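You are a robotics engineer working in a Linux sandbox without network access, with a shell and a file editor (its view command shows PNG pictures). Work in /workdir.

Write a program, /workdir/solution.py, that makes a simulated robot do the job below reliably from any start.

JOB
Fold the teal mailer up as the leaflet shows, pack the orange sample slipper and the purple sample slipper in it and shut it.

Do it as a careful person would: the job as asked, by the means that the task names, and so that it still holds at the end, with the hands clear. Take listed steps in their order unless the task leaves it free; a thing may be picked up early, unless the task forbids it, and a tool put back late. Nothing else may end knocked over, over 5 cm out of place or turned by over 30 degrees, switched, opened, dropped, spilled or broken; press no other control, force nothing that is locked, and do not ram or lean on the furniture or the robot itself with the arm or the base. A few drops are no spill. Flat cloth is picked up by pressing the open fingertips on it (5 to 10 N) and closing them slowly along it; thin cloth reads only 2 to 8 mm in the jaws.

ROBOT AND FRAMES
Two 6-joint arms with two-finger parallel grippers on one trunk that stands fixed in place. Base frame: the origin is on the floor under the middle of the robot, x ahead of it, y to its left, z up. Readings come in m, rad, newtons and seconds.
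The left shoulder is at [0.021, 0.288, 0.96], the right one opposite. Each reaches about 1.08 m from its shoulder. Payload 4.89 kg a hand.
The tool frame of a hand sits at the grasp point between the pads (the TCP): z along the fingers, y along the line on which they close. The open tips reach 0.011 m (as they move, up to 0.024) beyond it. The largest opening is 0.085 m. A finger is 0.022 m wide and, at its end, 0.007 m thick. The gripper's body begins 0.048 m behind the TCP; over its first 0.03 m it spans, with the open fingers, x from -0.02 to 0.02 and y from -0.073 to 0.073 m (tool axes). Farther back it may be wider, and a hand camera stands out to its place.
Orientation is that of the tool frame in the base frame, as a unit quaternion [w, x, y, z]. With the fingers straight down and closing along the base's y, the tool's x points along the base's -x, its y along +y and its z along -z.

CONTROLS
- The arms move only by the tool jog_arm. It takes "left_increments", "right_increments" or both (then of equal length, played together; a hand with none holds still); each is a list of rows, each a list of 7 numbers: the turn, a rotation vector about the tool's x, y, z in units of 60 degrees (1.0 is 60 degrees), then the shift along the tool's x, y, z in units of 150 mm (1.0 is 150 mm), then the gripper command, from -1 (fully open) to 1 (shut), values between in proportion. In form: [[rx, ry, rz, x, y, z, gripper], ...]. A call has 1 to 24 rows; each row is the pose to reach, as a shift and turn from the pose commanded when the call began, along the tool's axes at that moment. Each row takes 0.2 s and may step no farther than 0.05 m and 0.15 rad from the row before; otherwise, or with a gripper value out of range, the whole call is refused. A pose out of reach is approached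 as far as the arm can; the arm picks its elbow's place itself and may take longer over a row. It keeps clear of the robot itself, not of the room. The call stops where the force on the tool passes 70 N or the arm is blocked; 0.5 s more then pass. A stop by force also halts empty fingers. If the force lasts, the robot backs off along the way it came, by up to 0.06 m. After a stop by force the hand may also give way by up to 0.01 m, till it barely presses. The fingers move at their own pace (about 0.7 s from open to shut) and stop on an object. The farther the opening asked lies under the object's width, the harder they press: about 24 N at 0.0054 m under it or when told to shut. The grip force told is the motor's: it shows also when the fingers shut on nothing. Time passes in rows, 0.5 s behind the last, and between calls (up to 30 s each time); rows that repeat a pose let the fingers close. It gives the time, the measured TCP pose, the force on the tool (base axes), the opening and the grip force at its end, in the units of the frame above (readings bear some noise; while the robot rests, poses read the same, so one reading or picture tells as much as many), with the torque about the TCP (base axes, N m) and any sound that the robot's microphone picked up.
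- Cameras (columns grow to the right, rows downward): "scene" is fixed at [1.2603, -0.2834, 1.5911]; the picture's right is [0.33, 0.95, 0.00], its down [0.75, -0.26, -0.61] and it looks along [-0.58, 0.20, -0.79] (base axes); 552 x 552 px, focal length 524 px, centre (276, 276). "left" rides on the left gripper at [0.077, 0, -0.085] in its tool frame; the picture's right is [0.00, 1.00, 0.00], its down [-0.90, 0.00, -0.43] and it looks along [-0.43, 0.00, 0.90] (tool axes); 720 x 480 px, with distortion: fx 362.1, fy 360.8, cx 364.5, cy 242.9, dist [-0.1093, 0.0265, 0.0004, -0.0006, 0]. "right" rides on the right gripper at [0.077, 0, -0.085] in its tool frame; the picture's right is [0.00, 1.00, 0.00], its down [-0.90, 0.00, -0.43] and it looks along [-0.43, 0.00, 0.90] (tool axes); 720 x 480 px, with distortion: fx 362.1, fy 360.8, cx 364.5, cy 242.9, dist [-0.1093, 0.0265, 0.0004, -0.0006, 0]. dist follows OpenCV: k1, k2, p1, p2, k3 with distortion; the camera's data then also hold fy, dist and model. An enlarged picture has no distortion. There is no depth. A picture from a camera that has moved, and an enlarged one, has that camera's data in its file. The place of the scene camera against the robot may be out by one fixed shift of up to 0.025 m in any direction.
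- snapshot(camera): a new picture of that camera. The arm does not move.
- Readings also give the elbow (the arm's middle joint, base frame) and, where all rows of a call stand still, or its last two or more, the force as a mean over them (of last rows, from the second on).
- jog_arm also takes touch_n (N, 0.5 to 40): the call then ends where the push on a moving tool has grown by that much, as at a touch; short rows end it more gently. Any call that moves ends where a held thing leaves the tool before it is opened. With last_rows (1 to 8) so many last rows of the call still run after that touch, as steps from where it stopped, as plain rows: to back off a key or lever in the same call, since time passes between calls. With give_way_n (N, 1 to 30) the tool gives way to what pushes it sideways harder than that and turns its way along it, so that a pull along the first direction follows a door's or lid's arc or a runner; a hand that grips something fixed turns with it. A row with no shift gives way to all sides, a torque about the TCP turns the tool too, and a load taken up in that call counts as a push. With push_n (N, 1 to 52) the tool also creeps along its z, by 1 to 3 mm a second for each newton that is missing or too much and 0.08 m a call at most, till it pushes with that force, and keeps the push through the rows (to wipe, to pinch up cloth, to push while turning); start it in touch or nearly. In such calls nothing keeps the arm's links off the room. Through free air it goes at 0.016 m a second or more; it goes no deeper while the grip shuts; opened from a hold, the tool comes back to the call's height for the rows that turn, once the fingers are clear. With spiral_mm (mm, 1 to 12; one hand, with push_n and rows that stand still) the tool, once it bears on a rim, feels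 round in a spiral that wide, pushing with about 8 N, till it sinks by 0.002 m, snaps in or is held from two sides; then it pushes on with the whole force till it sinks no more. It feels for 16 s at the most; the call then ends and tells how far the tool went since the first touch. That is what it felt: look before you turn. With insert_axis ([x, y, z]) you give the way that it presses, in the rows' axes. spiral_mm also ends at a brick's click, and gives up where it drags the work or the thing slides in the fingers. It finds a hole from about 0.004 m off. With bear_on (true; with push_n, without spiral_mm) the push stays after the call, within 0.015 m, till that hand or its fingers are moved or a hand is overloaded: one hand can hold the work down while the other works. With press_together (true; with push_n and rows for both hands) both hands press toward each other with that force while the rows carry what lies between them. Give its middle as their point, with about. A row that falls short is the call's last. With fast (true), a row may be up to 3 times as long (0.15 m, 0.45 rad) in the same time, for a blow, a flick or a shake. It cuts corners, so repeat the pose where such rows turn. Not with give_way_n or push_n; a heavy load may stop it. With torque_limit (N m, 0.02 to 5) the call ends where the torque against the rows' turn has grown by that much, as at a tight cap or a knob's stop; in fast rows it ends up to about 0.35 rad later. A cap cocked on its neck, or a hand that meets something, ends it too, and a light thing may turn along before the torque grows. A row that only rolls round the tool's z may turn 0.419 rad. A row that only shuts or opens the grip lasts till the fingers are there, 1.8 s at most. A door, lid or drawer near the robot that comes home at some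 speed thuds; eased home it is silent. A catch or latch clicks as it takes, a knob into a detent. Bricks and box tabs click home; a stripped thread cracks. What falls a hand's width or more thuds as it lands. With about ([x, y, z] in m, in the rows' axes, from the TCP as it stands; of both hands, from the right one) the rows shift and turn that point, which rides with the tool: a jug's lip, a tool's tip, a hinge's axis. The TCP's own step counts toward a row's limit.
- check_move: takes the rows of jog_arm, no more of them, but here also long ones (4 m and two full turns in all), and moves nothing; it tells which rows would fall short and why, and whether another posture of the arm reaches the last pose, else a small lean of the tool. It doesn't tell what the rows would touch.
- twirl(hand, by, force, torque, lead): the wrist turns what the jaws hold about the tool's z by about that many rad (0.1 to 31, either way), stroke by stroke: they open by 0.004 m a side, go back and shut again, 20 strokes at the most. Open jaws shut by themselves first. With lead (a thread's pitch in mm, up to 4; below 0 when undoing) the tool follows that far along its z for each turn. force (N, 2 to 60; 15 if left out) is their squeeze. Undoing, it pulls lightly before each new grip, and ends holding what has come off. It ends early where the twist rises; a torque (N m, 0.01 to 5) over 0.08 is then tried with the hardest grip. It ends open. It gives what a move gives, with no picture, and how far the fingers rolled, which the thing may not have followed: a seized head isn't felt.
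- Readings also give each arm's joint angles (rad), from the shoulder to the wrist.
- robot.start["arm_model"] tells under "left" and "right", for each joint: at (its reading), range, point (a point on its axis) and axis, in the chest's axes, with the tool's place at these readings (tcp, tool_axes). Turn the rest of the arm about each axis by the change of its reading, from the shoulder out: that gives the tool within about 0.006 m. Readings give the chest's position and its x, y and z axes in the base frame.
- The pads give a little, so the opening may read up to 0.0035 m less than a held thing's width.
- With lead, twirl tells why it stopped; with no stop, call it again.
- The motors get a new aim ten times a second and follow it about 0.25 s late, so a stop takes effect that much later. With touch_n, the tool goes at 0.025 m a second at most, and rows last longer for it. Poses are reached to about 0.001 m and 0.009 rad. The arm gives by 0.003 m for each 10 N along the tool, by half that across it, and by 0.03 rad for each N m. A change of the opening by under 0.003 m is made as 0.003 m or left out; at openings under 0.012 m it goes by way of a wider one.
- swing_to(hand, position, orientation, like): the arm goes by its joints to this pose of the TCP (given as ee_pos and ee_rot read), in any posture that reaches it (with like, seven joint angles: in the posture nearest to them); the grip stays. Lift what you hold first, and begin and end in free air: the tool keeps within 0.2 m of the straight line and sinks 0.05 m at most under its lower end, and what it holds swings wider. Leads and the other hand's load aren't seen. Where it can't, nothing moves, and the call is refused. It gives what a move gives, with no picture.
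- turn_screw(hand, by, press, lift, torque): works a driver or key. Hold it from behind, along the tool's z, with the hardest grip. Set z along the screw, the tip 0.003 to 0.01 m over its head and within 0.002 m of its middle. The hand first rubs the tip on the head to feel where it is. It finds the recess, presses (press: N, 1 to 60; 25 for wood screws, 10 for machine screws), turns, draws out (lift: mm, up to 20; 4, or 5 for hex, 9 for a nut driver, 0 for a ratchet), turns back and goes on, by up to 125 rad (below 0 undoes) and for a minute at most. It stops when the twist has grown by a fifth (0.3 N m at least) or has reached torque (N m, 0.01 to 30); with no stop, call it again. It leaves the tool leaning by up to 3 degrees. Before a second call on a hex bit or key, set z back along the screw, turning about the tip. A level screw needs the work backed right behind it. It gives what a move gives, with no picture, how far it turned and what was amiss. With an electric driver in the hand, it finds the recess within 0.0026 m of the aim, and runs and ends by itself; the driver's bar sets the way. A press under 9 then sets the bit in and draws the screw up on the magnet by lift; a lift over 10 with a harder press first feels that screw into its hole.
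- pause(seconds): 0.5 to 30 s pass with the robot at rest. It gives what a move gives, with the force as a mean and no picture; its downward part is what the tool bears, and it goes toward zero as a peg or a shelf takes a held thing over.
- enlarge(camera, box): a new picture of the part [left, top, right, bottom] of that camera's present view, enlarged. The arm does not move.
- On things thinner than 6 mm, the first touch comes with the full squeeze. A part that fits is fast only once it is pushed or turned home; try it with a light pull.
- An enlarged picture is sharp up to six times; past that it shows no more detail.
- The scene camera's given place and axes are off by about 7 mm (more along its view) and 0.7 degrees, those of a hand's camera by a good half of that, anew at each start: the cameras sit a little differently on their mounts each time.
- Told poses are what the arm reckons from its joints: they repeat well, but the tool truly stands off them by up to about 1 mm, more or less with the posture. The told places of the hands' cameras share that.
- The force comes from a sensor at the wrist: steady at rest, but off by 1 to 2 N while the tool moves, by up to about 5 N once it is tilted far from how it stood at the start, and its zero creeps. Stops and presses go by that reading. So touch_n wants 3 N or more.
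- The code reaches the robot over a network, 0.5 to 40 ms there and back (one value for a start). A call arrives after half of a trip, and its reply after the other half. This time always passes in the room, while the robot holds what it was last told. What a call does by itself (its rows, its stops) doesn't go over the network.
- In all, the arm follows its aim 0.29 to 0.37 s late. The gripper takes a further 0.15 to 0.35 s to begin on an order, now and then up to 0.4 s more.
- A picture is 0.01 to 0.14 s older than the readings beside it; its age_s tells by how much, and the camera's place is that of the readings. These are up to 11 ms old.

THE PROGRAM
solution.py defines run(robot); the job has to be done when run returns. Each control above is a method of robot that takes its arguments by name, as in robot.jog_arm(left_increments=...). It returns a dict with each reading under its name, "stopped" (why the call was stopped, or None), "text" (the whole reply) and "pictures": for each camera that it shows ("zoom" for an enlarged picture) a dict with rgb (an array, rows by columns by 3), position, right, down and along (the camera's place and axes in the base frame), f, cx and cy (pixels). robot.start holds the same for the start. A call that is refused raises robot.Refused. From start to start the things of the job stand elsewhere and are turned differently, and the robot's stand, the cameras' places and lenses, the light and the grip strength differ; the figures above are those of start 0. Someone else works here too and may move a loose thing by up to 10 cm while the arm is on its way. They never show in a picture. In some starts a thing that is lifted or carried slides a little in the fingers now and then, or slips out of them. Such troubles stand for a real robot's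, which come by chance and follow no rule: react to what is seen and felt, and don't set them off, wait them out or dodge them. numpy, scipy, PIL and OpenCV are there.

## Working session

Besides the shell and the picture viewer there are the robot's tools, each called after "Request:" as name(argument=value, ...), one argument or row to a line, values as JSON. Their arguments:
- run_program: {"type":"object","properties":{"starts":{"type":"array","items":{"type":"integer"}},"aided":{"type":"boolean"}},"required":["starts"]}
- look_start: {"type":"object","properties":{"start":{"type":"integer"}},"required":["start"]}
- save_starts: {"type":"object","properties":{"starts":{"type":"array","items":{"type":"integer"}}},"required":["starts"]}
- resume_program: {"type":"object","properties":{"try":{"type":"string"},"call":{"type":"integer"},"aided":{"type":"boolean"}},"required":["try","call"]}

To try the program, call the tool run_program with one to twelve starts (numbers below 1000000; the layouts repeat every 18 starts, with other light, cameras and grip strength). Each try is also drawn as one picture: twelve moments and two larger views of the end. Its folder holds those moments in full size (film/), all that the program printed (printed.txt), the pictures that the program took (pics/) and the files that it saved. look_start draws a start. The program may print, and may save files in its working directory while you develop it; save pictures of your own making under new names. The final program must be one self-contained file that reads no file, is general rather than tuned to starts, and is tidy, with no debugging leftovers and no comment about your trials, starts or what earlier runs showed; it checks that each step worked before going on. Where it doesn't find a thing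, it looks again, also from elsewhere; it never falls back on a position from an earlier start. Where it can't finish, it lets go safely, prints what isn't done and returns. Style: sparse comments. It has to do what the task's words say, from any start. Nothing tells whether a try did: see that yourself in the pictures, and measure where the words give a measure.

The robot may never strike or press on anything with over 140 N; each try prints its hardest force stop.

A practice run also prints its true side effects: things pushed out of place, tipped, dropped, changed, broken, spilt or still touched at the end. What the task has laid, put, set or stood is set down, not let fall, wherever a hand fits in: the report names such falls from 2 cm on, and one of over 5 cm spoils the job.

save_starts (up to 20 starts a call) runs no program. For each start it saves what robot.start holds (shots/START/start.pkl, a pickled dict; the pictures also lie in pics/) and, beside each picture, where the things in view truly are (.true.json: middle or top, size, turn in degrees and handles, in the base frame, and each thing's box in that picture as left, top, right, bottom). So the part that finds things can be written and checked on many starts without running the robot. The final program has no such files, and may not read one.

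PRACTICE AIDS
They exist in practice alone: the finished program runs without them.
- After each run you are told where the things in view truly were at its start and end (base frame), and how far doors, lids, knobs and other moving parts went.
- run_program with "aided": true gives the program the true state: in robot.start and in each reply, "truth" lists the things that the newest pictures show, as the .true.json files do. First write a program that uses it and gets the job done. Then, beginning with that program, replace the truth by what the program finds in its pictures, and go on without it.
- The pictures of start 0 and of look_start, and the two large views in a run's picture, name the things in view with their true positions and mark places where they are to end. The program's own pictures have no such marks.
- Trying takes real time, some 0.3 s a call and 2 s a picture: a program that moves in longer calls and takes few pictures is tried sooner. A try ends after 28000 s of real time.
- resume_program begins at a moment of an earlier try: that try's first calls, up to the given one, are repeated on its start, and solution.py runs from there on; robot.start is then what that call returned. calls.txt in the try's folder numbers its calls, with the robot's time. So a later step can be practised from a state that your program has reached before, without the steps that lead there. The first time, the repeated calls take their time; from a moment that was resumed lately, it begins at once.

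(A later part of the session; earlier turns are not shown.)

```bash
cd /workdir && cat src/g_steps.py
```

```text
from f_sight import *


SWAYS = ({"front": 94, "back": 98}, {"front": 82, "back": 82})


def inside(sx):
    return [(sx * x, y) for x in (0, 20, 40) for y in (-25, -10, 5)]


def beside(sx):
    return [(sx * x, y) for x in (145, 158) for y in (-25, -10)]


def side_work():
    return np.vstack([side_edge(1).path(70), roll_path()])


class Folding(Sight):
    """The folds. The hand h works on the mailer's side of the same name while the other one holds it."""

    def on(self, path, h="right"):
        return carried(self.world.box, mirrored(path, SIGN[h]))

    def felt(self, h, zero):
        return (self.force(h) - zero) @ self.world.box[:3, :3]

    def nudge(self, h, by, width=None, **options):
        self.shift(h, self.world.box[:3, :3] @ by, width, **options)

    def expect(self, h, **folds):
        self.world.folds.update({f"{h} {name}".replace("_", " "): angle for name, angle in folds.items()})

    def best_hold(self, h, spots, work, states):
        """The pose for holding the card down that leaves most room, also to the other hand on its path."""
        leans = [(0, 0)] + [(lean, towards) for lean in (12, 22, 32) for towards in range(0, 360, 45)]
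        poses = np.array([pose([x, y, 0], camera, *lean) for x, y in spots for camera in range(0, 360, 45)
                          for lean in leans])
        poses[:, 2] = CARD + np.abs(tool_axes(poses)[:, 2, :2]) @ [11, 4.5]
        room = np.minimum(22.0, self.world.support(self.on(poses)[:, :3]) - 15)
        for state in states:
            k = room > 0
            if k.any():
                room[k] = np.minimum(room[k], self.clearance(
                    h, self.on(poses[k]), None, {**self.world.folds, **state}, ("base",), True))
        theirs = self.arms[OTHER[h]].solve(resample(work, 30, 20))[2].reshape(-1, 4)
        theirs, best = theirs[theirs[:, 3] > 8.5], (-np.inf, poses[0])
        room -= length(poses[:, 3:5]) / 10
        for i in np.argsort(-room):
            if room[i] <= max(best[0], -5):
                break
            gap = gap_between(self.arms[h].solve(self.on(poses[i]))[2], theirs) - 5
            best = max(best, (min(room[i], gap), poses[i]), key=lambda found: found[0])
        return best[1], best[0]

    def hold(self, h, spots, force, work, states=({},)):
        p, room = self.best_hold(h, spots, work, states)
        if room < -3:
            raise Trouble("no room to hold the mailer down")
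        self.press(h, self.on(p), force)

    def press(self, h, p, force):
        """Presses on the card with the shut fingertips, without pushing it sideways."""
        self.travel(h, moved(p, UP * 8))
        self.confirm()
        zero = self.force(h)
        self.nudge(h, -UP * (8.5 + force / 4), step=6)
        for _ in range(5):
            f = self.felt(h, zero)
            if length(f[:2]) < 2.5 and abs(f[2] - force) < 0.1 * force + 1:
                return
            self.nudge(h, np.r_[f[:2] / 3, np.clip((f[2] - force) / 2.1, -9, 9)], step=6)
        if abs(self.felt(h, zero)[2] - force) > 0.3 * force:
            raise Trouble("the card is not held down")

    def let_go(self, h):
        p = self.aim[h].copy()
        p[:3] = self.measured(h)[:3]
        self.go(h, moved(p, UP * 2), moved(p, UP * 12), step=8)

    def bite(self, h, touch, normal, force):
        """Feels for the table beside a card's edge, then creeps against the edge until it presses with this force."""
        self.travel(h, moved(touch, normal * 7 + UP * 9))
        zero = self.force(h)
        self.shift(h, -UP * 11, step=5, rest=1)
        self.shift(h, UP * max(self.force(h)[2] - zero[2] - 1.5, 0) / 2.6 - normal * 3.5, step=4, rest=1)
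        sliding, f = self.force(h), 0
        while f < force and (touch - self.aim[h])[:3] @ normal < 4 + force / 1.5:
            self.shift(h, -normal * np.clip((force - f) / 2.5, 1, 1.5 if f < 2 else 3))
            f = (self.force(h) - sliding) @ normal
        if f < 0.4 * force:
            raise Trouble("the card's edge is not where it was seen")
        return zero

    def lift_edge(self, h, edge, force, stops, bowing=0):
        """Carries a flap's free edge up by friction, pressing it towards its crease all the way."""
        last, reach = edge.state(self.world.folds)
        if last < 2:
            last, reach = 0, edge.reach
        touch = edge.finger(last, reach)
        zero = self.bite(h, self.on(touch), self.world.box[:3, :3] @ edge.normal, force - 1)
        offset = apply(np.linalg.inv(self.world.box), self.aim[h][:3]) - touch[:3]
        reach, offset = reach + offset @ edge.out, offset - edge.out * (offset @ edge.out)
        for a in [a for a in stops if a > last + 2]:
            f, before = self.felt(h, zero), reach
            if f @ edge.normal < 0.2 * force * cos(last):
                raise Trouble("the flap slipped off the finger")
            wanted = min(force, np.interp(last, [20, 45], [force, 7]))
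            reach -= np.clip((wanted - f @ (edge.normal * cos(last) + UP * sin(last))) / 2.8, -0.6, 1.5)
            reach -= bowing * (a - last) * np.interp(a, [0, 20, 46, 60], [0, 1, 1, 0])
            angles = np.union1d(np.linspace(last, a, int(np.ceil((a - last) / 5)) + 1), edge.hand_over.clip(last, a))
            way = [edge.finger(b, np.interp(b, [last, a], [before, reach])) for b in angles[1:]]
            self.go(h, self.on(moved(way, offset)), step=6, degrees=3)
            last = a
        return reach

    def overfold(self, h, path, first):
        """Folds a wall right over, as far as it goes, so that it springs back to upright."""
        self.travel(h, self.on(path([first]), h)[0])
        zero = self.force(h)
        self.go(h, self.on(path(np.arange(first, 156, 5.0)), h), step=18, rest=1)
        for a in range(160, 201, 5):
            self.go(h, self.on(path([a]), h), step=4)
            if self.felt(h, zero)[2] > (30 if self.measured(h)[2] < self.world.table + 17 else 48):
                break
        self.go(h, self.on(path(np.arange(a, 60, -5.0)), h), step=25)

    def drag(self, h, finger, goal):
        """Slides the flat blank along under one fingertip."""
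        self.give_room(h, resample([self.on(finger), carried(goal, finger)], 50))
        self.press(h, self.on(finger), 33)
        self.shift(h, (goal - self.world.box)[:3, 3], step=15, rest=1)
        self.world.box = goal
        self.let_go(h)

    def fold_front(self, h):
        edge = front_edge(SIGN[h])
        work = np.vstack([self.on(edge.path(55)), self.on(front_path(np.arange(20, 181, 20.0)), h)])
        self.hold(OTHER[h], [(x, y) for x in (-15, 15) for y in (22, 34)], 44, work, ({}, {"front": 160}))
        if self.world.folds["front"] < 17:
            self.lift_edge(h, edge, 15, (9, 35, 55))
            self.nudge(h, edge.out * 45, step=20)
            self.world.folds["front"] = 22
        self.overfold(h, front_path, min(self.world.folds["front"] - 6, 55))
        self.nudge(h, [0, -20, 20])
        self.world.folds["front"] = 88
        for side in HANDS:
            self.expect(side, front_ear=-41)
        self.let_go(OTHER[h])

    def carry(self, h, grip, stops):
        """Takes the mailer by its front wall and slides it through these places."""
        path = [carried(B, grip) for B in stops]
        self.give_room(h, path)
        self.travel(h, self.on(moved(grip, [0, -45 * cos(self.world.folds["front"]), 0], 45)))
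        self.go(h, self.on(grip), rest=4)
        if not CARD / 2 < self.width(h) < 2 * CARD:
            raise Trouble("the front wall is not between the fingers")
        try:
            self.go(h, path, step=15, degrees=4, rest=1)
        finally:
            self.world.move_box(stops[np.argmin(length((np.array(path) - self.aim[h])[:, :3]))])
        self.shift(h, width=40, rest=3, loose=True)
        self.shift(h, UP * 50)

    def lift_back(self, h):
        """Raises the back wall by a wing. The finger eases off early, or the lid's crease would give way instead."""
        edge = back_edge(SIGN[h])
        self.hold(OTHER[h], [(SIGN[h] * x, y) for x in (25, 45) for y in (-15, 0)], 34, self.on(edge.path(85)),
                  ({}, {"back": 85, "lid": 12}))
        reach = self.lift_edge(h, edge, 4.5, (5, 8, 11))
        angles = np.linspace(max(edge.state(self.world.folds)[0], 11), 85, 16)
        path = self.on([edge.finger(a, reach + min((a - angles[0]) / 8, 2)) for a in angles])
        self.go(h, path[1:], step=10)
        self.go(h, path[angles > 27][::-1], step=20)
        self.nudge(h, edge.normal * 25)
        self.world.folds["back"] = 30
        self.let_go(OTHER[h])

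    def fold_back(self, h):
        first = min(LID_END.state(self.world.folds)[0] - 3.5, 70)
        states = [{"back": a, "left back ear": e, "right back ear": e}
                  for a, e in ((90, 0), (120, 0), (140, -20), (160, -75))]
        self.hold(OTHER[h], beside(-SIGN[h]), 35, self.on(back_path(np.arange(first, 181, 15.0)), h), states)
        self.overfold(h, back_path, first)
        self.nudge(h, UP * 40)
        self.world.folds.update(back=92, front=85)
        for side in HANDS:
            self.expect(side, back_ear=-41)
        self.let_go(OTHER[h])

    def fold_ears(self, h):
        self.hold(OTHER[h], inside(-SIGN[h]), 22, self.on(np.vstack([ear_path(1), ear_path(-1)]), h), SWAYS)
        for name, sy in ((h + " back ear", 1), (h + " front ear", -1)):
            if self.world.folds[name] < 80:
                path = self.on(ear_path(sy), h)
                self.travel(h, path[0])
                self.go(h, path, step=15, rest=2)
                self.go(h, path[:-8:-1], moved(path[-8], UP * 45), step=20)
                self.world.folds[name] = 88
        self.let_go(OTHER[h])

    def stand_walls(self, h):
        """Eases the front and back walls in as far as their creases will let them stay."""
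        front, back = self.on([pose([50, y, 45], 270) for y in (-110, -77.5)], h), self.on(upright_path(), h)
        self.hold(OTHER[h], beside(-SIGN[h]), 15, np.vstack([front, back]), SWAYS)
        self.travel(h, front[0])
        self.go(h, front, front[0], step=12)
        self.travel(h, back[0])
        self.go(h, back, step=20, rest=2)
        self.go(h, moved(back[-3], UP * 20), moved(back[-3], UP * 50))
        self.world.folds.update(front=90, back=88)
        self.let_go(OTHER[h])

    def raise_side(self, h):
        edge = side_edge(SIGN[h])
        reach = self.lift_edge(h, edge, 5, (3, 7, 11, 15, 20, 25, 31, 38, 46), 0.11)
        path = self.on([moved(edge.finger(a, reach), -UP * np.interp(a, [46, 65], [0, 10])) for a in range(50, 76, 5)])
        self.go(h, path, step=12, rest=2)
        self.go(h, path[::-1], step=20)
        self.nudge(h, [SIGN[h] * 50, 0, 0])
        self.expect(h, wall=27, strip=6, inner=2)

    def roll_side(self, h):
        """Rolls the inner wall over and down, and rocks the pinched walls until the tabs find their slots."""
        def pinch(width, lean, asked=0):
            return self.on(pose([102 - width / 2, 0, 14 + width / 2 * sin(lean)], 270, lean, 0, asked), h)

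        path = self.on(roll_path(self.world.folds[h + " strip"] + self.world.folds[h + " inner"] > 70), h)
        self.travel(h, path[0])
        self.nudge(OTHER[h], UP * 7)
        self.go(h, path[:-4], step=15)
        self.go(h, path[-4:], step=8, loose=True)
        self.go(h, pinch(29, 0, 29), rest=1, loose=True)
        for lean in (0, 0, 9, 0, 6, -1, 4, 0):
            width = self.width(h)
            self.go(h, pinch(max(width - 5, 11), lean, (width - 9) * (width > 21.5)), degrees=3, rest=2, loose=True)
        for width in (14, 17, 30):
            self.shift(h, width=width, rest=2, loose=True)
        self.nudge(h, UP * 55)

    def fold_side(self, h):
        self.hold(OTHER[h], inside(-SIGN[h]), 30, self.on(side_work(), h), SWAYS)
        if side_edge(SIGN[h]).state(self.world.folds)[0] < 22:
            self.raise_side(h)
        self.clicks = 0
        self.roll_side(h)
        ridge = self.on(pose([97, 0, 68], 270), h)
        self.go(h, moved(ridge, UP * 12), rest=3)
        self.go(h, moved(ridge, -UP * 8), step=6, rest=1)
        self.go(h, moved(ridge, UP * 12))
        self.expect(h, **dict.fromkeys(("wall", "strip", "inner"), 90 if self.clicks else 50))
        self.let_go(OTHER[h])

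    def fold_wing(self, h):
        self.press(OTHER[h], self.on(WALL_TOP, h), 28)
        path = self.on(wing_path(), h)
        self.travel(h, path[0])
        self.go(h, path, step=12, rest=2)
        self.go(h, path[:-9:-1], step=20)
        self.nudge(h, [SIGN[h] * 30, -10, 20])
        self.expect(h, wing=90)
        self.let_go(OTHER[h])

    def back_up(self, h):
        """Stands the other hand behind the back wall, so that the mailer cannot slide away."""
        self.travel(OTHER[h], self.on(moved(BACKSTOP, [0, 8, 0]), h))
        self.confirm()
        self.go(OTHER[h], self.on(BACKSTOP, h))

    def fold_tuck(self, h):
        self.back_up(h)
        path = self.on(tuck_path(self.world.folds["lid"] + self.world.folds["back"] - 90), h)
        self.travel(h, path[0])
        self.go(h, path[1:], step=8, rest=1)
        self.go(h, path[:4:-1], moved(path[5], UP * 40), step=15)
        self.world.folds.update(lid=15, tuck=55)

    def shut_lid(self, h):
        if self.world.folds["tuck"] < 35:
            self.fold_tuck(h)
        else:
            self.back_up(h)
        path = self.on(shutting_path(0), h)
        self.travel(h, moved(path[0], UP * 10), ("lid", "tuck"))
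        for p in path:
            self.go(h, p, step=8, loose=True)
        self.nudge(h, -UP * 9, step=4)
        self.nudge(h, UP * 30, width=0)
        self.world.folds.update(lid=90, tuck=90)
        self.go(h, self.on(moved(LID_TOP, UP * 30)))
        self.go(h, self.on([moved(LID_TOP, UP * z) for z in (4, -7)]), step=6, rest=1)
        self.nudge(h, UP * 60)
        self.nudge(OTHER[h], [0, 15, 10])
```

```bash
cd /workdir && cat src/c_paths.py; python3 dev/ends.py 075
```

```text
from b_motion import *


# The hands' paths, in the mailer's frame, for its right side; the left side's are their mirror images.
def mirrored(path, sx):
    path = np.array(path, float)
    if sx < 0:
        path[..., [0, 3]] *= -1
        path[..., 5] = 180 - path[..., 5]
    return path


def tip_radius(p, way):
    """How far the shut fingertips stand out from their middle in this direction."""
    R = tool_axes(p)
    return 11 * abs(way @ R[:, 0]) + 4.5 * abs(way @ R[:, 1])


def against(point, way, p):
    """The pose p, moved so that its fingertips touch a face at this point from the side that way points to."""
    return moved(p, point + way * tip_radius(p, way) - p[:3])


class Edge:
    """A flap's free edge, where the fingers can take it along by friction. It may be slanted to the crease."""

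    def __init__(self, panel, crease, out, reach, side, width, slant=0, lap=6.5):
        self.panel, self.pivot, self.reach, self.side, self.width = panel, np.r_[crease, 0.0], reach, side, width
        self.out, self.normal, self.slant, self.lap = heading(out), heading(out + slant), abs(slant), lap
        self.hand_over = np.degrees(np.array([0, lap + 1, lap + 2.5]) / reach)

    def state(self, folds):
        """The edge's angle over the table and its distance, seen from the crease."""
        middle = self.pivot + UP * CARD / 2
        d = apply(panel_frames(folds)[self.panel], middle + self.out * self.reach) - middle
        return bearing([d @ self.out, d[2]]), np.hypot(d @ self.out, d[2])

    def finger(self, angle, reach=None):
        """One finger picks the edge off the table. The hand then tips and turns until the other one laps it."""
        reach, span, facing = self.reach if reach is None else reach, self.width + 7, bearing(self.normal)
        lap, gap = (np.interp(angle, self.hand_over, values) for values in ((-0.7, self.lap, self.lap), (2, 2, -0.7)))
        tilt, turned = np.degrees(np.arcsin([lap / span, gap / span])) - [0, self.slant * sin(angle) ** 2]
        p = pose(self.pivot + reach * (self.out * cos(angle) + UP * sin(angle)), facing - self.side * turned,
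                 tilt, facing + self.side * 90, self.width)
        return moved(p, tool_axes(p) @ [11, self.side * span / 2, 0] - UP * lap
                     + self.normal * (CARD / 2 * sin(angle) + max(gap, 0)))

    def path(self, top):
        return np.array([self.finger(0, self.reach + 9)] + [self.finger(a) for a in (0, 10, top / 2, top)])


def front_edge(sx):
    return Edge("front", (sx * 18.5, -HALF_Y), 270, WALL, sx, 30)


def back_edge(sx):
    return Edge(HANDS[sx > 0] + " wing", (sx * 132, HALF_Y), 90, 241.7 - HALF_Y, -sx, 26, -sx * 19, 11)


def side_edge(sx):
    return Edge(HANDS[sx > 0] + " inner", (sx * HALF_X, -15), 90 - 90 * sx, SIDE + STRIP + INNER, -sx, 24)


LID_END = Edge("tuck", (0, HALF_Y), 90, 254.4, 0, 0)


def sweep_path(crease, out, reaches, laps, angles, leans, camera=None):
    """Pushes a flap over from behind, with the fingers lapping its free edge."""
    o, path = heading(out), []
    for a, lean, reach, lap in np.broadcast(angles, leans, reaches, laps):
        along, behind = o * cos(a) + UP * sin(a), o * sin(a) - UP * cos(a)
        touch = reach * along - lap * (o * sin(lean) + UP * cos(lean) if a < 90 - lean else along)
        tip = np.r_[crease, CARD / 2] + CARD / 2 * behind + touch + 11 * (o * cos(lean) - UP * sin(lean))
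        path.append(pose(tip, out if camera is None else camera, lean, out))


def front_path(angles):
    return sweep_path((30, -HALF_Y), 270, WALL, np.interp(angles, [10, 25], [6, 13]), angles,
                      np.interp(angles, [65, 125], [14, 10]))


def back_path(angles):
    """Pushes the lid up by its end, then slides down it to fold the back wall itself."""
    return sweep_path((15, HALF_Y), 90, np.interp(angles, [20, 60, 105, 135], [255, 258, 258, 70]),
                      np.interp(angles, [105, 135], [24, 20]), angles, np.interp(angles, [40, 90], [0, 15]))


def upright_path():
    return sweep_path((50, HALF_Y), 90, LID_END.reach, 20, np.linspace(59.5, 89.5, 7), 0, 270)


def ear_path(sy):
    """Swings an ear in and on flat against its wall. Behind the lid the hand leans round the wing."""
    stance = np.array([(-68, 20, 25, 335), (-51, 20, 25, 335), (-17, 26, 10, 340), (0, 31, 0, 335),
                       (34, 30, -19, 330), (68, 20, -20, 330), (119, 6, -15, 310), (172, 5, -25, 310)]
                      if sy > 0 else [(-68, 5, -3, 270), (0, 7, -3, 270), (90, 10, -6, 270), (172, 5, 8, 270)])
    path = []
    for e in np.linspace(-68, 172, 20):
        along, behind = heading(-sy * e), heading(sy * (90 - e))
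        point = [EAR_X, sy * HALF_Y, 23] + along * np.interp(e, [0, 60], [50, 45]) + behind * CARD / 2
        hand = [np.interp(e, stance[:, 0], column) for column in stance.T[1:]]
        path.append(against(point, behind, np.r_[0, 0, 0, hand, 0]))


def roll_path(curled=False):
    """One open hand raises the side wall and rolls it over; the outer finger keeps the wall upright."""
    def inner_finger(x, z, width=56, lean=0):
        return pose([x + width / 2 * cos(lean), 0, z - width / 2 * sin(lean)], 270, lean, 0, width)

    def arc(*stops):
        return [inner_finger(100 - 48 * cos(a) + 6 * sin(a), 70 + 48 * sin(a), *hand) for a, *hand in stops]

    if curled:
        path = [inner_finger(105, 77, 85, 35), inner_finger(48, 102, 85, 35)]
    else:
        path = [inner_finger(HALF_X + 12 + 134 * cos(a), 134 * sin(a) - 18.5) for a in np.arange(25, 91, 8.0)]
        path += arc((75, 62, 6), (60, 70, 14), (45, 78, 24), (33, 78, 33))
    path += arc((24, 59, 35), (12, 57, 28), (0, 56, 20))
    path += [inner_finger(*p) for p in ((50, 60, 56, 12), (52, 46, 54, 4), (56, 32, 50), (61, 15, 45))]


def wing_path():
    """Swings a wing in and on flat against the lid, pushing near the lid's crease so that the lid hardly gives."""
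    stance = np.array([(-25, 5, 15, 260, 0), (0, 10, 20, 260, 0), (20, 15, 15, 255, 9), (40, 20, 10, 245, 8),
                       (70, 30, 0, 235, 3), (100, 33, -14, 235, 0), (130, 28, -20, 255, -5), (155, 20, -18, 260, -8),
                       (174, 15, -20, 260, -13)])
    path = []
    for w in np.linspace(-25, 174, 20):
        *hand, lid = [np.interp(w, stance[:, 0], column) for column in stance.T[1:]]
        T = panel_frames({"back": 90, "lid": lid, "right wing": w})["right wing"]
        path.append(against(apply(T, [WING_X + 33, LID_Y + 37, 0]), -T[:3, 2], np.r_[0, 0, 0, hand, 0]))


def tuck_path(lid):
    """Buckles the tuck flap forward by pressing on its edge, then pushes it on by its face."""
    path = []
    for lid, tuck, squeeze in ((lid, 0, -8), (lid, 0, 3), (lid + 5, 5, 4), (6, 12, 5), (8, 25, 4), (10, 45, 2),
                               (12, 65, 1), (14, 77, 0), (20, 86, 0), (27, 95, 0), (33, 104, 0), (38, 110, 0)):
        T = panel_frames({"back": 90, "lid": lid, "tuck": tuck})["tuck"]
        p = pose([0, 0, 0], 270)
        path.append(moved(p, apply(T, [0, 322, 0]) + [0, 3, -squeeze] if lid + tuck < 90 else
                          apply(T, [0, 308, 0]) - [0, 11, 0]))


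def shutting_path(camera):
    """With one finger on the lid and one on the tuck flap, leads the flap in behind the front wall."""
    path, width, lean = [], 42, 30
    for lid, tuck in ((12, 45), (18, 55), (24, 68), (30, 82), (40, 96), (50, 108), (58, 114), (64, 114), (68, 113),
                      (72, 110)):
        T = panel_frames({"back": 90, "lid": lid, "tuck": tuck})["tuck"]
        reach = min(width * cos(lid - lean) / sin(tuck) - 1.5, 40)
        front = apply(T, [0, TUCK_Y + reach, 0])
        path.append(pose(front + width / 2 * np.array([0, cos(lean), sin(lean)]), camera, lean, 270, width))
    for lid, width, lean in ((73, 60, 22), (76, 75, 10), (82, 80, 0), (90, 80, 0)):
        rear = apply(panel_frames({"back": 90, "lid": lid})["lid"], [0, TUCK_Y - 33, 0])
        path.append(pose(rear - width / 2 * np.array([0, cos(lean), sin(lean)]), camera, lean, 270, width))


WALL_TOP = pose([-35, -HALF_Y, 67.7], 270, 20, 180)
BACKSTOP = pose([-8, 75.2, 35], 180, 42, 115)
LID_TOP = pose([0, -55, 68], 270)
SHOVES = np.array([[66, 0, 16 + 9 * abs(sin(lean)), pitch, lean, camera, 0]
                   for lean in (0, -15, 15, -30, 30) for pitch in (-20, -30) for camera in (90, 270)])


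def on_side(T):
    """1 or -1 for a slipper that lies on its side with the strap to its left or right, and else 0."""
    return -int(T[2, 1] / 0.85)


def footing(T):
    """The frame in which a slipper's grips are given: its own, or a level one under it if it lies on its side."""
    return placed(*apply(T, UP * 20) - UP * 27, yaw_of(T)) if on_side(T) else T


def brought(T, goal):
    return goal @ np.linalg.inv(footing(T)) @ T


@functools.cache
def slipper_grips(tilted, side):
    """Ways to take a slipper, with x towards the toe, and how much speaks against each.
    Only a grip along the strap fits into the mailer. One across the sole turns the slipper square by itself."""
    grips, straps = [], [(17, 8, 64, 0)] + [(14, 0, 60, 12)] * tilted
    for lean, camera in itertools.product((-56, -48, -44, *range(-40, 41, 5), 44, 48, 56), (0, 180)):
        if side:
            grips += [[-20, -11 * side, 34, lean, roll * side, camera, 30, abs(lean) / 5 + abs(roll - 8) / 2]
                      for roll in (-4, 8, 20)]
            continue
        for z, pitch, width, cost in straps:
            grips.append([31, 0, z + 9 * abs(sin(lean)), pitch, lean, camera + 90, width, cost + abs(lean) / 10])
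        sole = np.r_[0, 0, 3 + 11 * abs(sin(lean)), lean, 0, camera, 82]
        for (x, cost), twist in itertools.product(((-20, 4), (-42, 5), (25, 6)), (0, -18, 18, -24, 24)):
            if lean % 10 != 5 and (abs(twist) < 20 or abs(lean) >= 40):
                grips.append([*carried(placed(x, 0, 0, twist), sole), cost + abs(lean) / 10 + abs(twist) / 4])
    return np.array(grips)[:, :7], np.array(grips)[:, 7]
```

View /workdir/pics/t.png

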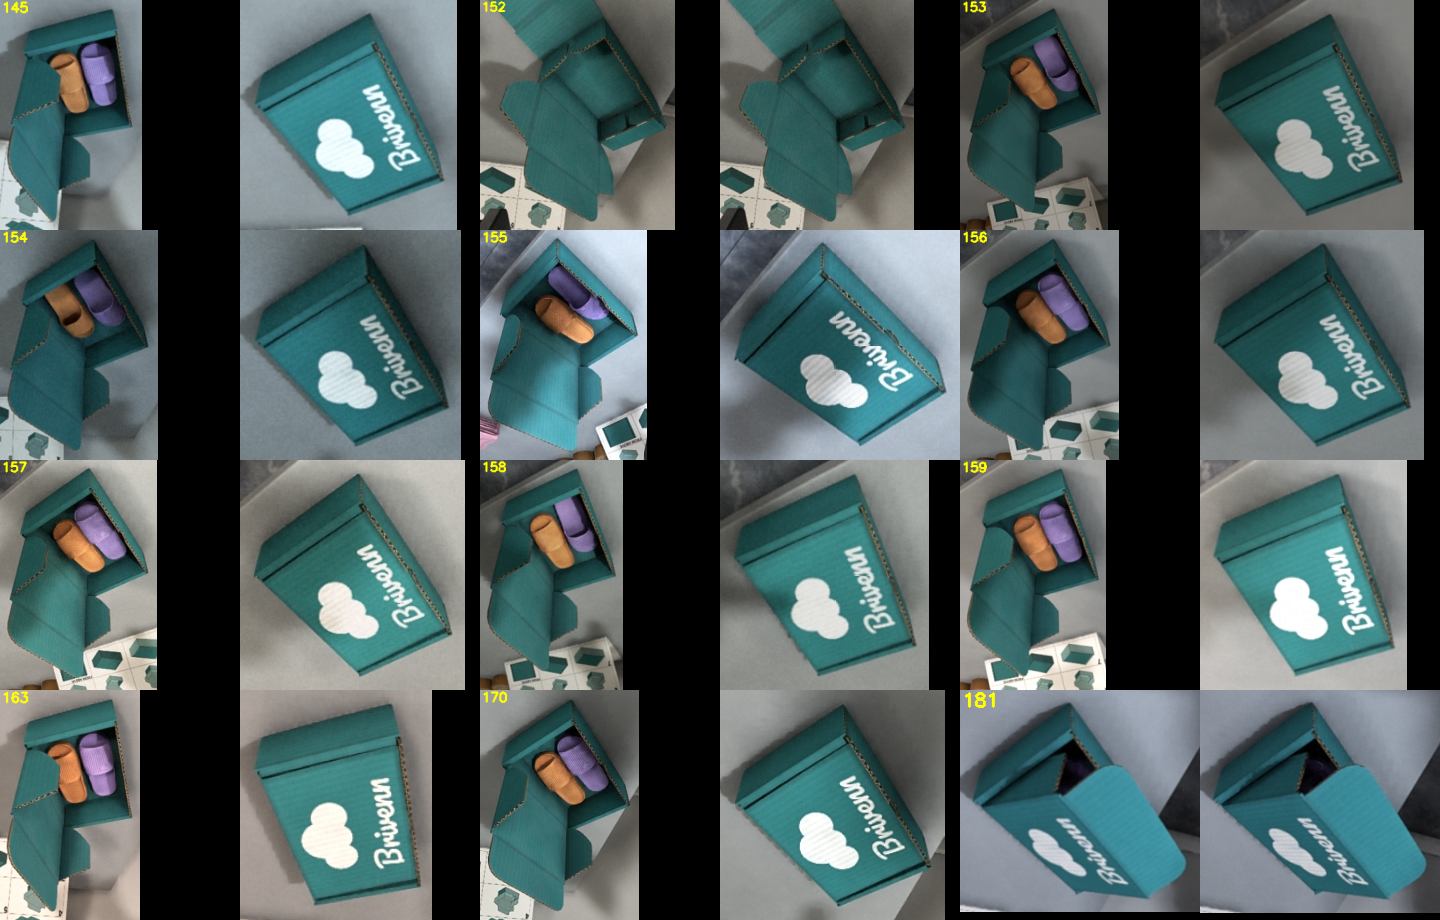

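```bash
cd /workdir && cat src/j_job.py; cat dev/mz.py; ls runs | tail -20; ls runs/075_start152 runs/075_start181; ls runs/075_start152/pics | wc -l; cat runs/075_start152/printed.txt runs/075_start181/printed.txt
```

```text
from i_pack import *


FOLDS = ([(task, (h,)) for task in ("ears", "side", "wing") for h in HANDS]
         + [(task, HANDS) for task in ("lift back", "back", "stand", "shut")])
FRONT_UP = {"front": 90, "left front ear": -45, "right front ear": -45}


def swept(places, folds):
    """Balls that cover the mailer's edges in these places."""
    points = np.vstack([apply(B, card_outline(folds)) for B in places])
    return np.c_[points, np.full(len(points), 10)]


class Job(Packing):
    """Takes the leaflet's steps one by one, and looks after each move whether it has done what it should."""

    def __init__(self, robot):
        super().__init__(robot)
        self.todo, self.place, self.first_place, self.space = FOLDS, None, None, None

    def attempt(self, what, action):
        try:
            action()
            return True
        except (Trouble, self.robot.Refused) as trouble:
            print(f"{what}: {trouble}")
            self.come_free()
            return False

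    def step(self, what, done, action, tries=5):
        for _ in range(tries):
            if done():
                return True
            self.attempt(what, action)
            if not any(self.attempt("looking", self.look) for _ in range(3)):
                return False
        return done()

    def come_free(self):
        """Loosens both hands from what they touch and draws them back a little."""
        for h in self.highest_first():
            if self.aim[h][2] < self.world.table + 280:
                with contextlib.suppress(Trouble, self.robot.Refused):
                    if self.width(h) > 1.5:
                        self.shift(h, width=min(self.width(h) + 22, 85), rest=3, loose=True)
                    self.go(h, backed(np.r_[self.measured(h)[:3] + UP * 4, self.aim[h][3:]], 25), step=10, loose=True)
                    self.adopt(h)

    def far_slippers(self):
        return [name for name, T in self.world.slippers.items() if length(T[:2, 3]) > 780]

    def clear_away(self, balls, names=SLIPPERS, gap=-5):
        """Sets aside a slipper that lies among these balls, and tells whether there was one."""
        for name in names:
            room = slipper_gap(self.world.slippers[name], balls[:, :3]) - balls[:, 3]
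            if room.min() < gap and not self.world.packed(name):
                self.set_aside(name, np.vstack([balls, self.space]))
                return True
        return False

    def lay_out(self):
        """Decides where the front wall is folded and where all the rest."""
        self.place = self.working_place(FOLDS, self.far_slippers())
        self.first_place, (_, _, stops) = self.front_place(self.place, self.far_slippers())
        self.space = np.vstack([swept(between(self.world.box, self.first_place, 6), {}), swept(stops, FRONT_UP),
                                self.working_space(self.first_place, [("front", ("right",))]),
                                self.working_space(self.place, FOLDS)])

    def begin(self):
        """Makes room, slides the blank within reach or folds its front wall, whichever is next."""
        if self.place is None or apart(self.first_place, self.world.box) > 25:
            self.lay_out()
        if self.clear_away(self.space, sorted(set(SLIPPERS) - set(self.far_slippers())), 0):
            return
        if apart(self.first_place, self.world.box) > 25:
            self.drag(*self.way_to_drag(self.first_place), self.first_place)
        elif not self.clear_away(self.working_space(self.world.box, [("front", ("right",))])):
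            self.fold_front("right")

    def take_to(self, place):
        h, grip, stops = self.way_to_carry(self.world.box, place, SLIPPERS)[1]
        if not self.clear_away(swept(stops, self.world.folds), gap=-12):
            self.carry(h, grip, stops)

    def fold(self, task, hands, action):
        """Makes one fold, or first moves the mailer or a slipper if it cannot be made as they lie."""
        self.todo = [entry for entry in self.todo if entry != (task, hands)]
        self.space = np.vstack([self.working_space(self.world.box, self.todo + [(task, hands)]),
                                swept([self.world.box], self.world.folds)])
        ease, h = max((min(self.ease_of(task, h, [self.world.box])[0], 25), h) for h in hands)
        place = self.working_place([(task, hands)] * 6 + self.todo, SLIPPERS) if ease < 0 else self.world.box
        if apart(place, self.world.box) > 15:
            self.take_to(place)
        elif not self.clear_away(self.working_space(place, [(task, (h,))])):
            action(h)

    def raise_back(self):
        if LID_END.state(self.world.folds)[0] < 20:
            self.fold("lift back", HANDS, self.lift_back)
        else:
            self.fold("back", HANDS, self.fold_back)

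    def fold_side(self, h):
        folds = self.world.folds
        if min(folds["front"], folds["back"]) < 86 and folds[OTHER[h] + " wall"] < 10:
            self.attempt("standing the walls upright", lambda: self.stand_walls(h))
        super().fold_side(h)

    def pack_next(self):
        self.pack(next(name for name in SLIPPERS if not self.stowed(name)))

    def steps(self):
        world = self.world

        def folding(what, creases, angle, task, hands, action):
            return (what, lambda: min(world.folds[name] for name in creases) > angle,
                    lambda: self.fold(task, hands, action))

        yield "feeling for the table", lambda: self.calibration is None, self.feel_table
        yield "folding the front wall", lambda: world.folds["front"] > 84, self.begin, 11
        yield "turning the mailer", lambda: apart(self.place, world.box) < 25, lambda: self.take_to(self.place)
        yield "folding the back wall", lambda: world.folds["back"] > 85, self.raise_back, 8
        for h in HANDS:
            ears = [h + " front ear", h + " back ear"]
            yield folding(f"folding the {h} ears", ears, 78, "ears", (h,), self.fold_ears)
        yield folding("standing the walls upright", ["front", "back"], 85, "stand", HANDS, self.stand_walls)
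        for h in HANDS:
            side = [h + " wall", h + " strip", h + " inner"]
            yield folding(f"folding the {h} side", side, 80, "side", (h,), self.fold_side)
        yield "packing the slippers", lambda: all(map(self.stowed, SLIPPERS)), self.pack_next, 16
        for h in HANDS:
            yield folding(f"folding the {h} wing", [h + " wing"], 83, "wing", (h,), self.fold_wing)
        yield folding("shutting the lid", ["lid"], 85, "shut", HANDS, self.shut_lid)

    def work(self):
        """Does the job and gives the steps that are left undone."""
        steps = list(self.steps())
        if any(self.attempt("finding the things", lambda: self.survey(lookout)) for lookout in LOOKOUTS):
            while steps and self.step(*steps[0]):
                steps.pop(0)
        return [what for what, *_ in steps]


def run(robot):
    undone = Job(robot).work()
    print("Not done: " + ", ".join(undone) if undone else "The mailer is folded, packed and shut.")
import sys,glob
from PIL import Image, ImageDraw
# mz.py RUN START kind cols size [from] [to]: pictures of one kind (zoom/left/right) of a try
run=glob.glob(f'/workdir/runs/{int(sys.argv[1]):03d}_start{sys.argv[2]}')[0]
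cols=int(sys.argv[4]); size=int(sys.argv[5]); a=int(sys.argv[6]) if sys.argv[6:] else 0; b=int(sys.argv[7]) if sys.argv[7:] else 9999
fs=sorted(f for k in sys.argv[3].split(',') for f in glob.glob(run+f'/pics/*_{k}.png') if a<=int(f.split('/')[-1].split('_')[0])<=b)
ims=[Image.open(f).convert('RGB') for f in fs]
ims=[im.resize((size,int(size*im.size[1]/im.size[0])),Image.LANCZOS) for im in ims]
h=max(im.size[1] for im in ims)
W=Image.new('RGB',(size*min(cols,len(ims)),h*((len(ims)+cols-1)//cols)))
for k,(f,im) in enumerate(zip(fs,ims)):
    ImageDraw.Draw(im).text((3,3),f.split('/')[-1],fill=(255,255,0))
    W.paste(im,(size*(k%cols),h*(k//cols)))
W.save('/workdir/pics/t.png')
074_start144
074_start145
074_start146
074_start147
074_start148
074_start149
074_start150
074_start151
075_start145
075_start152
075_start153
075_start154
075_start155
075_start156
075_start157
075_start158
075_start159
075_start163
075_start170
075_start181
runs/075_start152:
calls.txt
film
film.png
pics
printed.txt
solution.py

runs/075_start181:
calls.txt
film
film.png
pics
printed.txt
solution.py
200
Not done: folding the left side, folding the right side, packing the slippers, folding the left wing, folding the right wing, shutting the lid
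shutting the lid: a move was stopped (stopped in row 2 (right hand): the held thing left the tool; the commanded pose is now the measured one)
Not done: shutting the lid
```

```bash
cd /workdir && ls runs/075_start152/pics | grep zoom.png | tr '\n' ' '; echo; ls runs/075_start181/pics | grep zoom.png | tr '\n' ' '; python3 dev/mz.py 075 152 zoom 5 380 45 999; cp pics/t.png pics/a.png;  python3 dev/mz.py 075 181 zoom 5 380 95 999; cp pics/t.png pics/b.png
```

```text
022_zoom.png 027_zoom.png 037_zoom.png 043_zoom.png 061_zoom.png 066_zoom.png 078_zoom.png 082_zoom.png 121_zoom.png 136_zoom.png 141_zoom.png 167_zoom.png 171_zoom.png 195_zoom.png 199_zoom.png 216_zoom.png 220_zoom.png 238_zoom.png 243_zoom.png 259_zoom.png 263_zoom.png 314_zoom.png 318_zoom.png 349_zoom.png 353_zoom.png 382_zoom.png 386_zoom.png 417_zoom.png 421_zoom.png 451_zoom.png 
023_zoom.png 028_zoom.png 038_zoom.png 044_zoom.png 065_zoom.png 071_zoom.png 083_zoom.png 087_zoom.png 097_zoom.png 102_zoom.png 137_zoom.png 152_zoom.png 157_zoom.png 182_zoom.png 197_zoom.png 202_zoom.png 226_zoom.png 237_zoom.png 241_zoom.png 258_zoom.png 263_zoom.png 280_zoom.png 284_zoom.png 298_zoom.png 302_zoom.png 355_zoom.png 359_zoom.png 391_zoom.png 396_zoom.png 427_zoom.png 431_zoom.png 462_zoom.png 467_zoom.png 514_zoom.png 521_zoom.png 536_zoom.png 542_zoom.png 551_zoom.png 560_zoom.png 565_zoom.png 574_zoom.png 583_zoom.png 587_zoom.png 601_zoom.png 605_zoom.png 620_zoom.png 624_zoom.png 654_zoom.png 658_zoom.png 686_zoom.png 690_zoom.png 717_zoom.png 722_zoom.png 749_zoom.png 753_zoom.png 781_zoom.png 
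```

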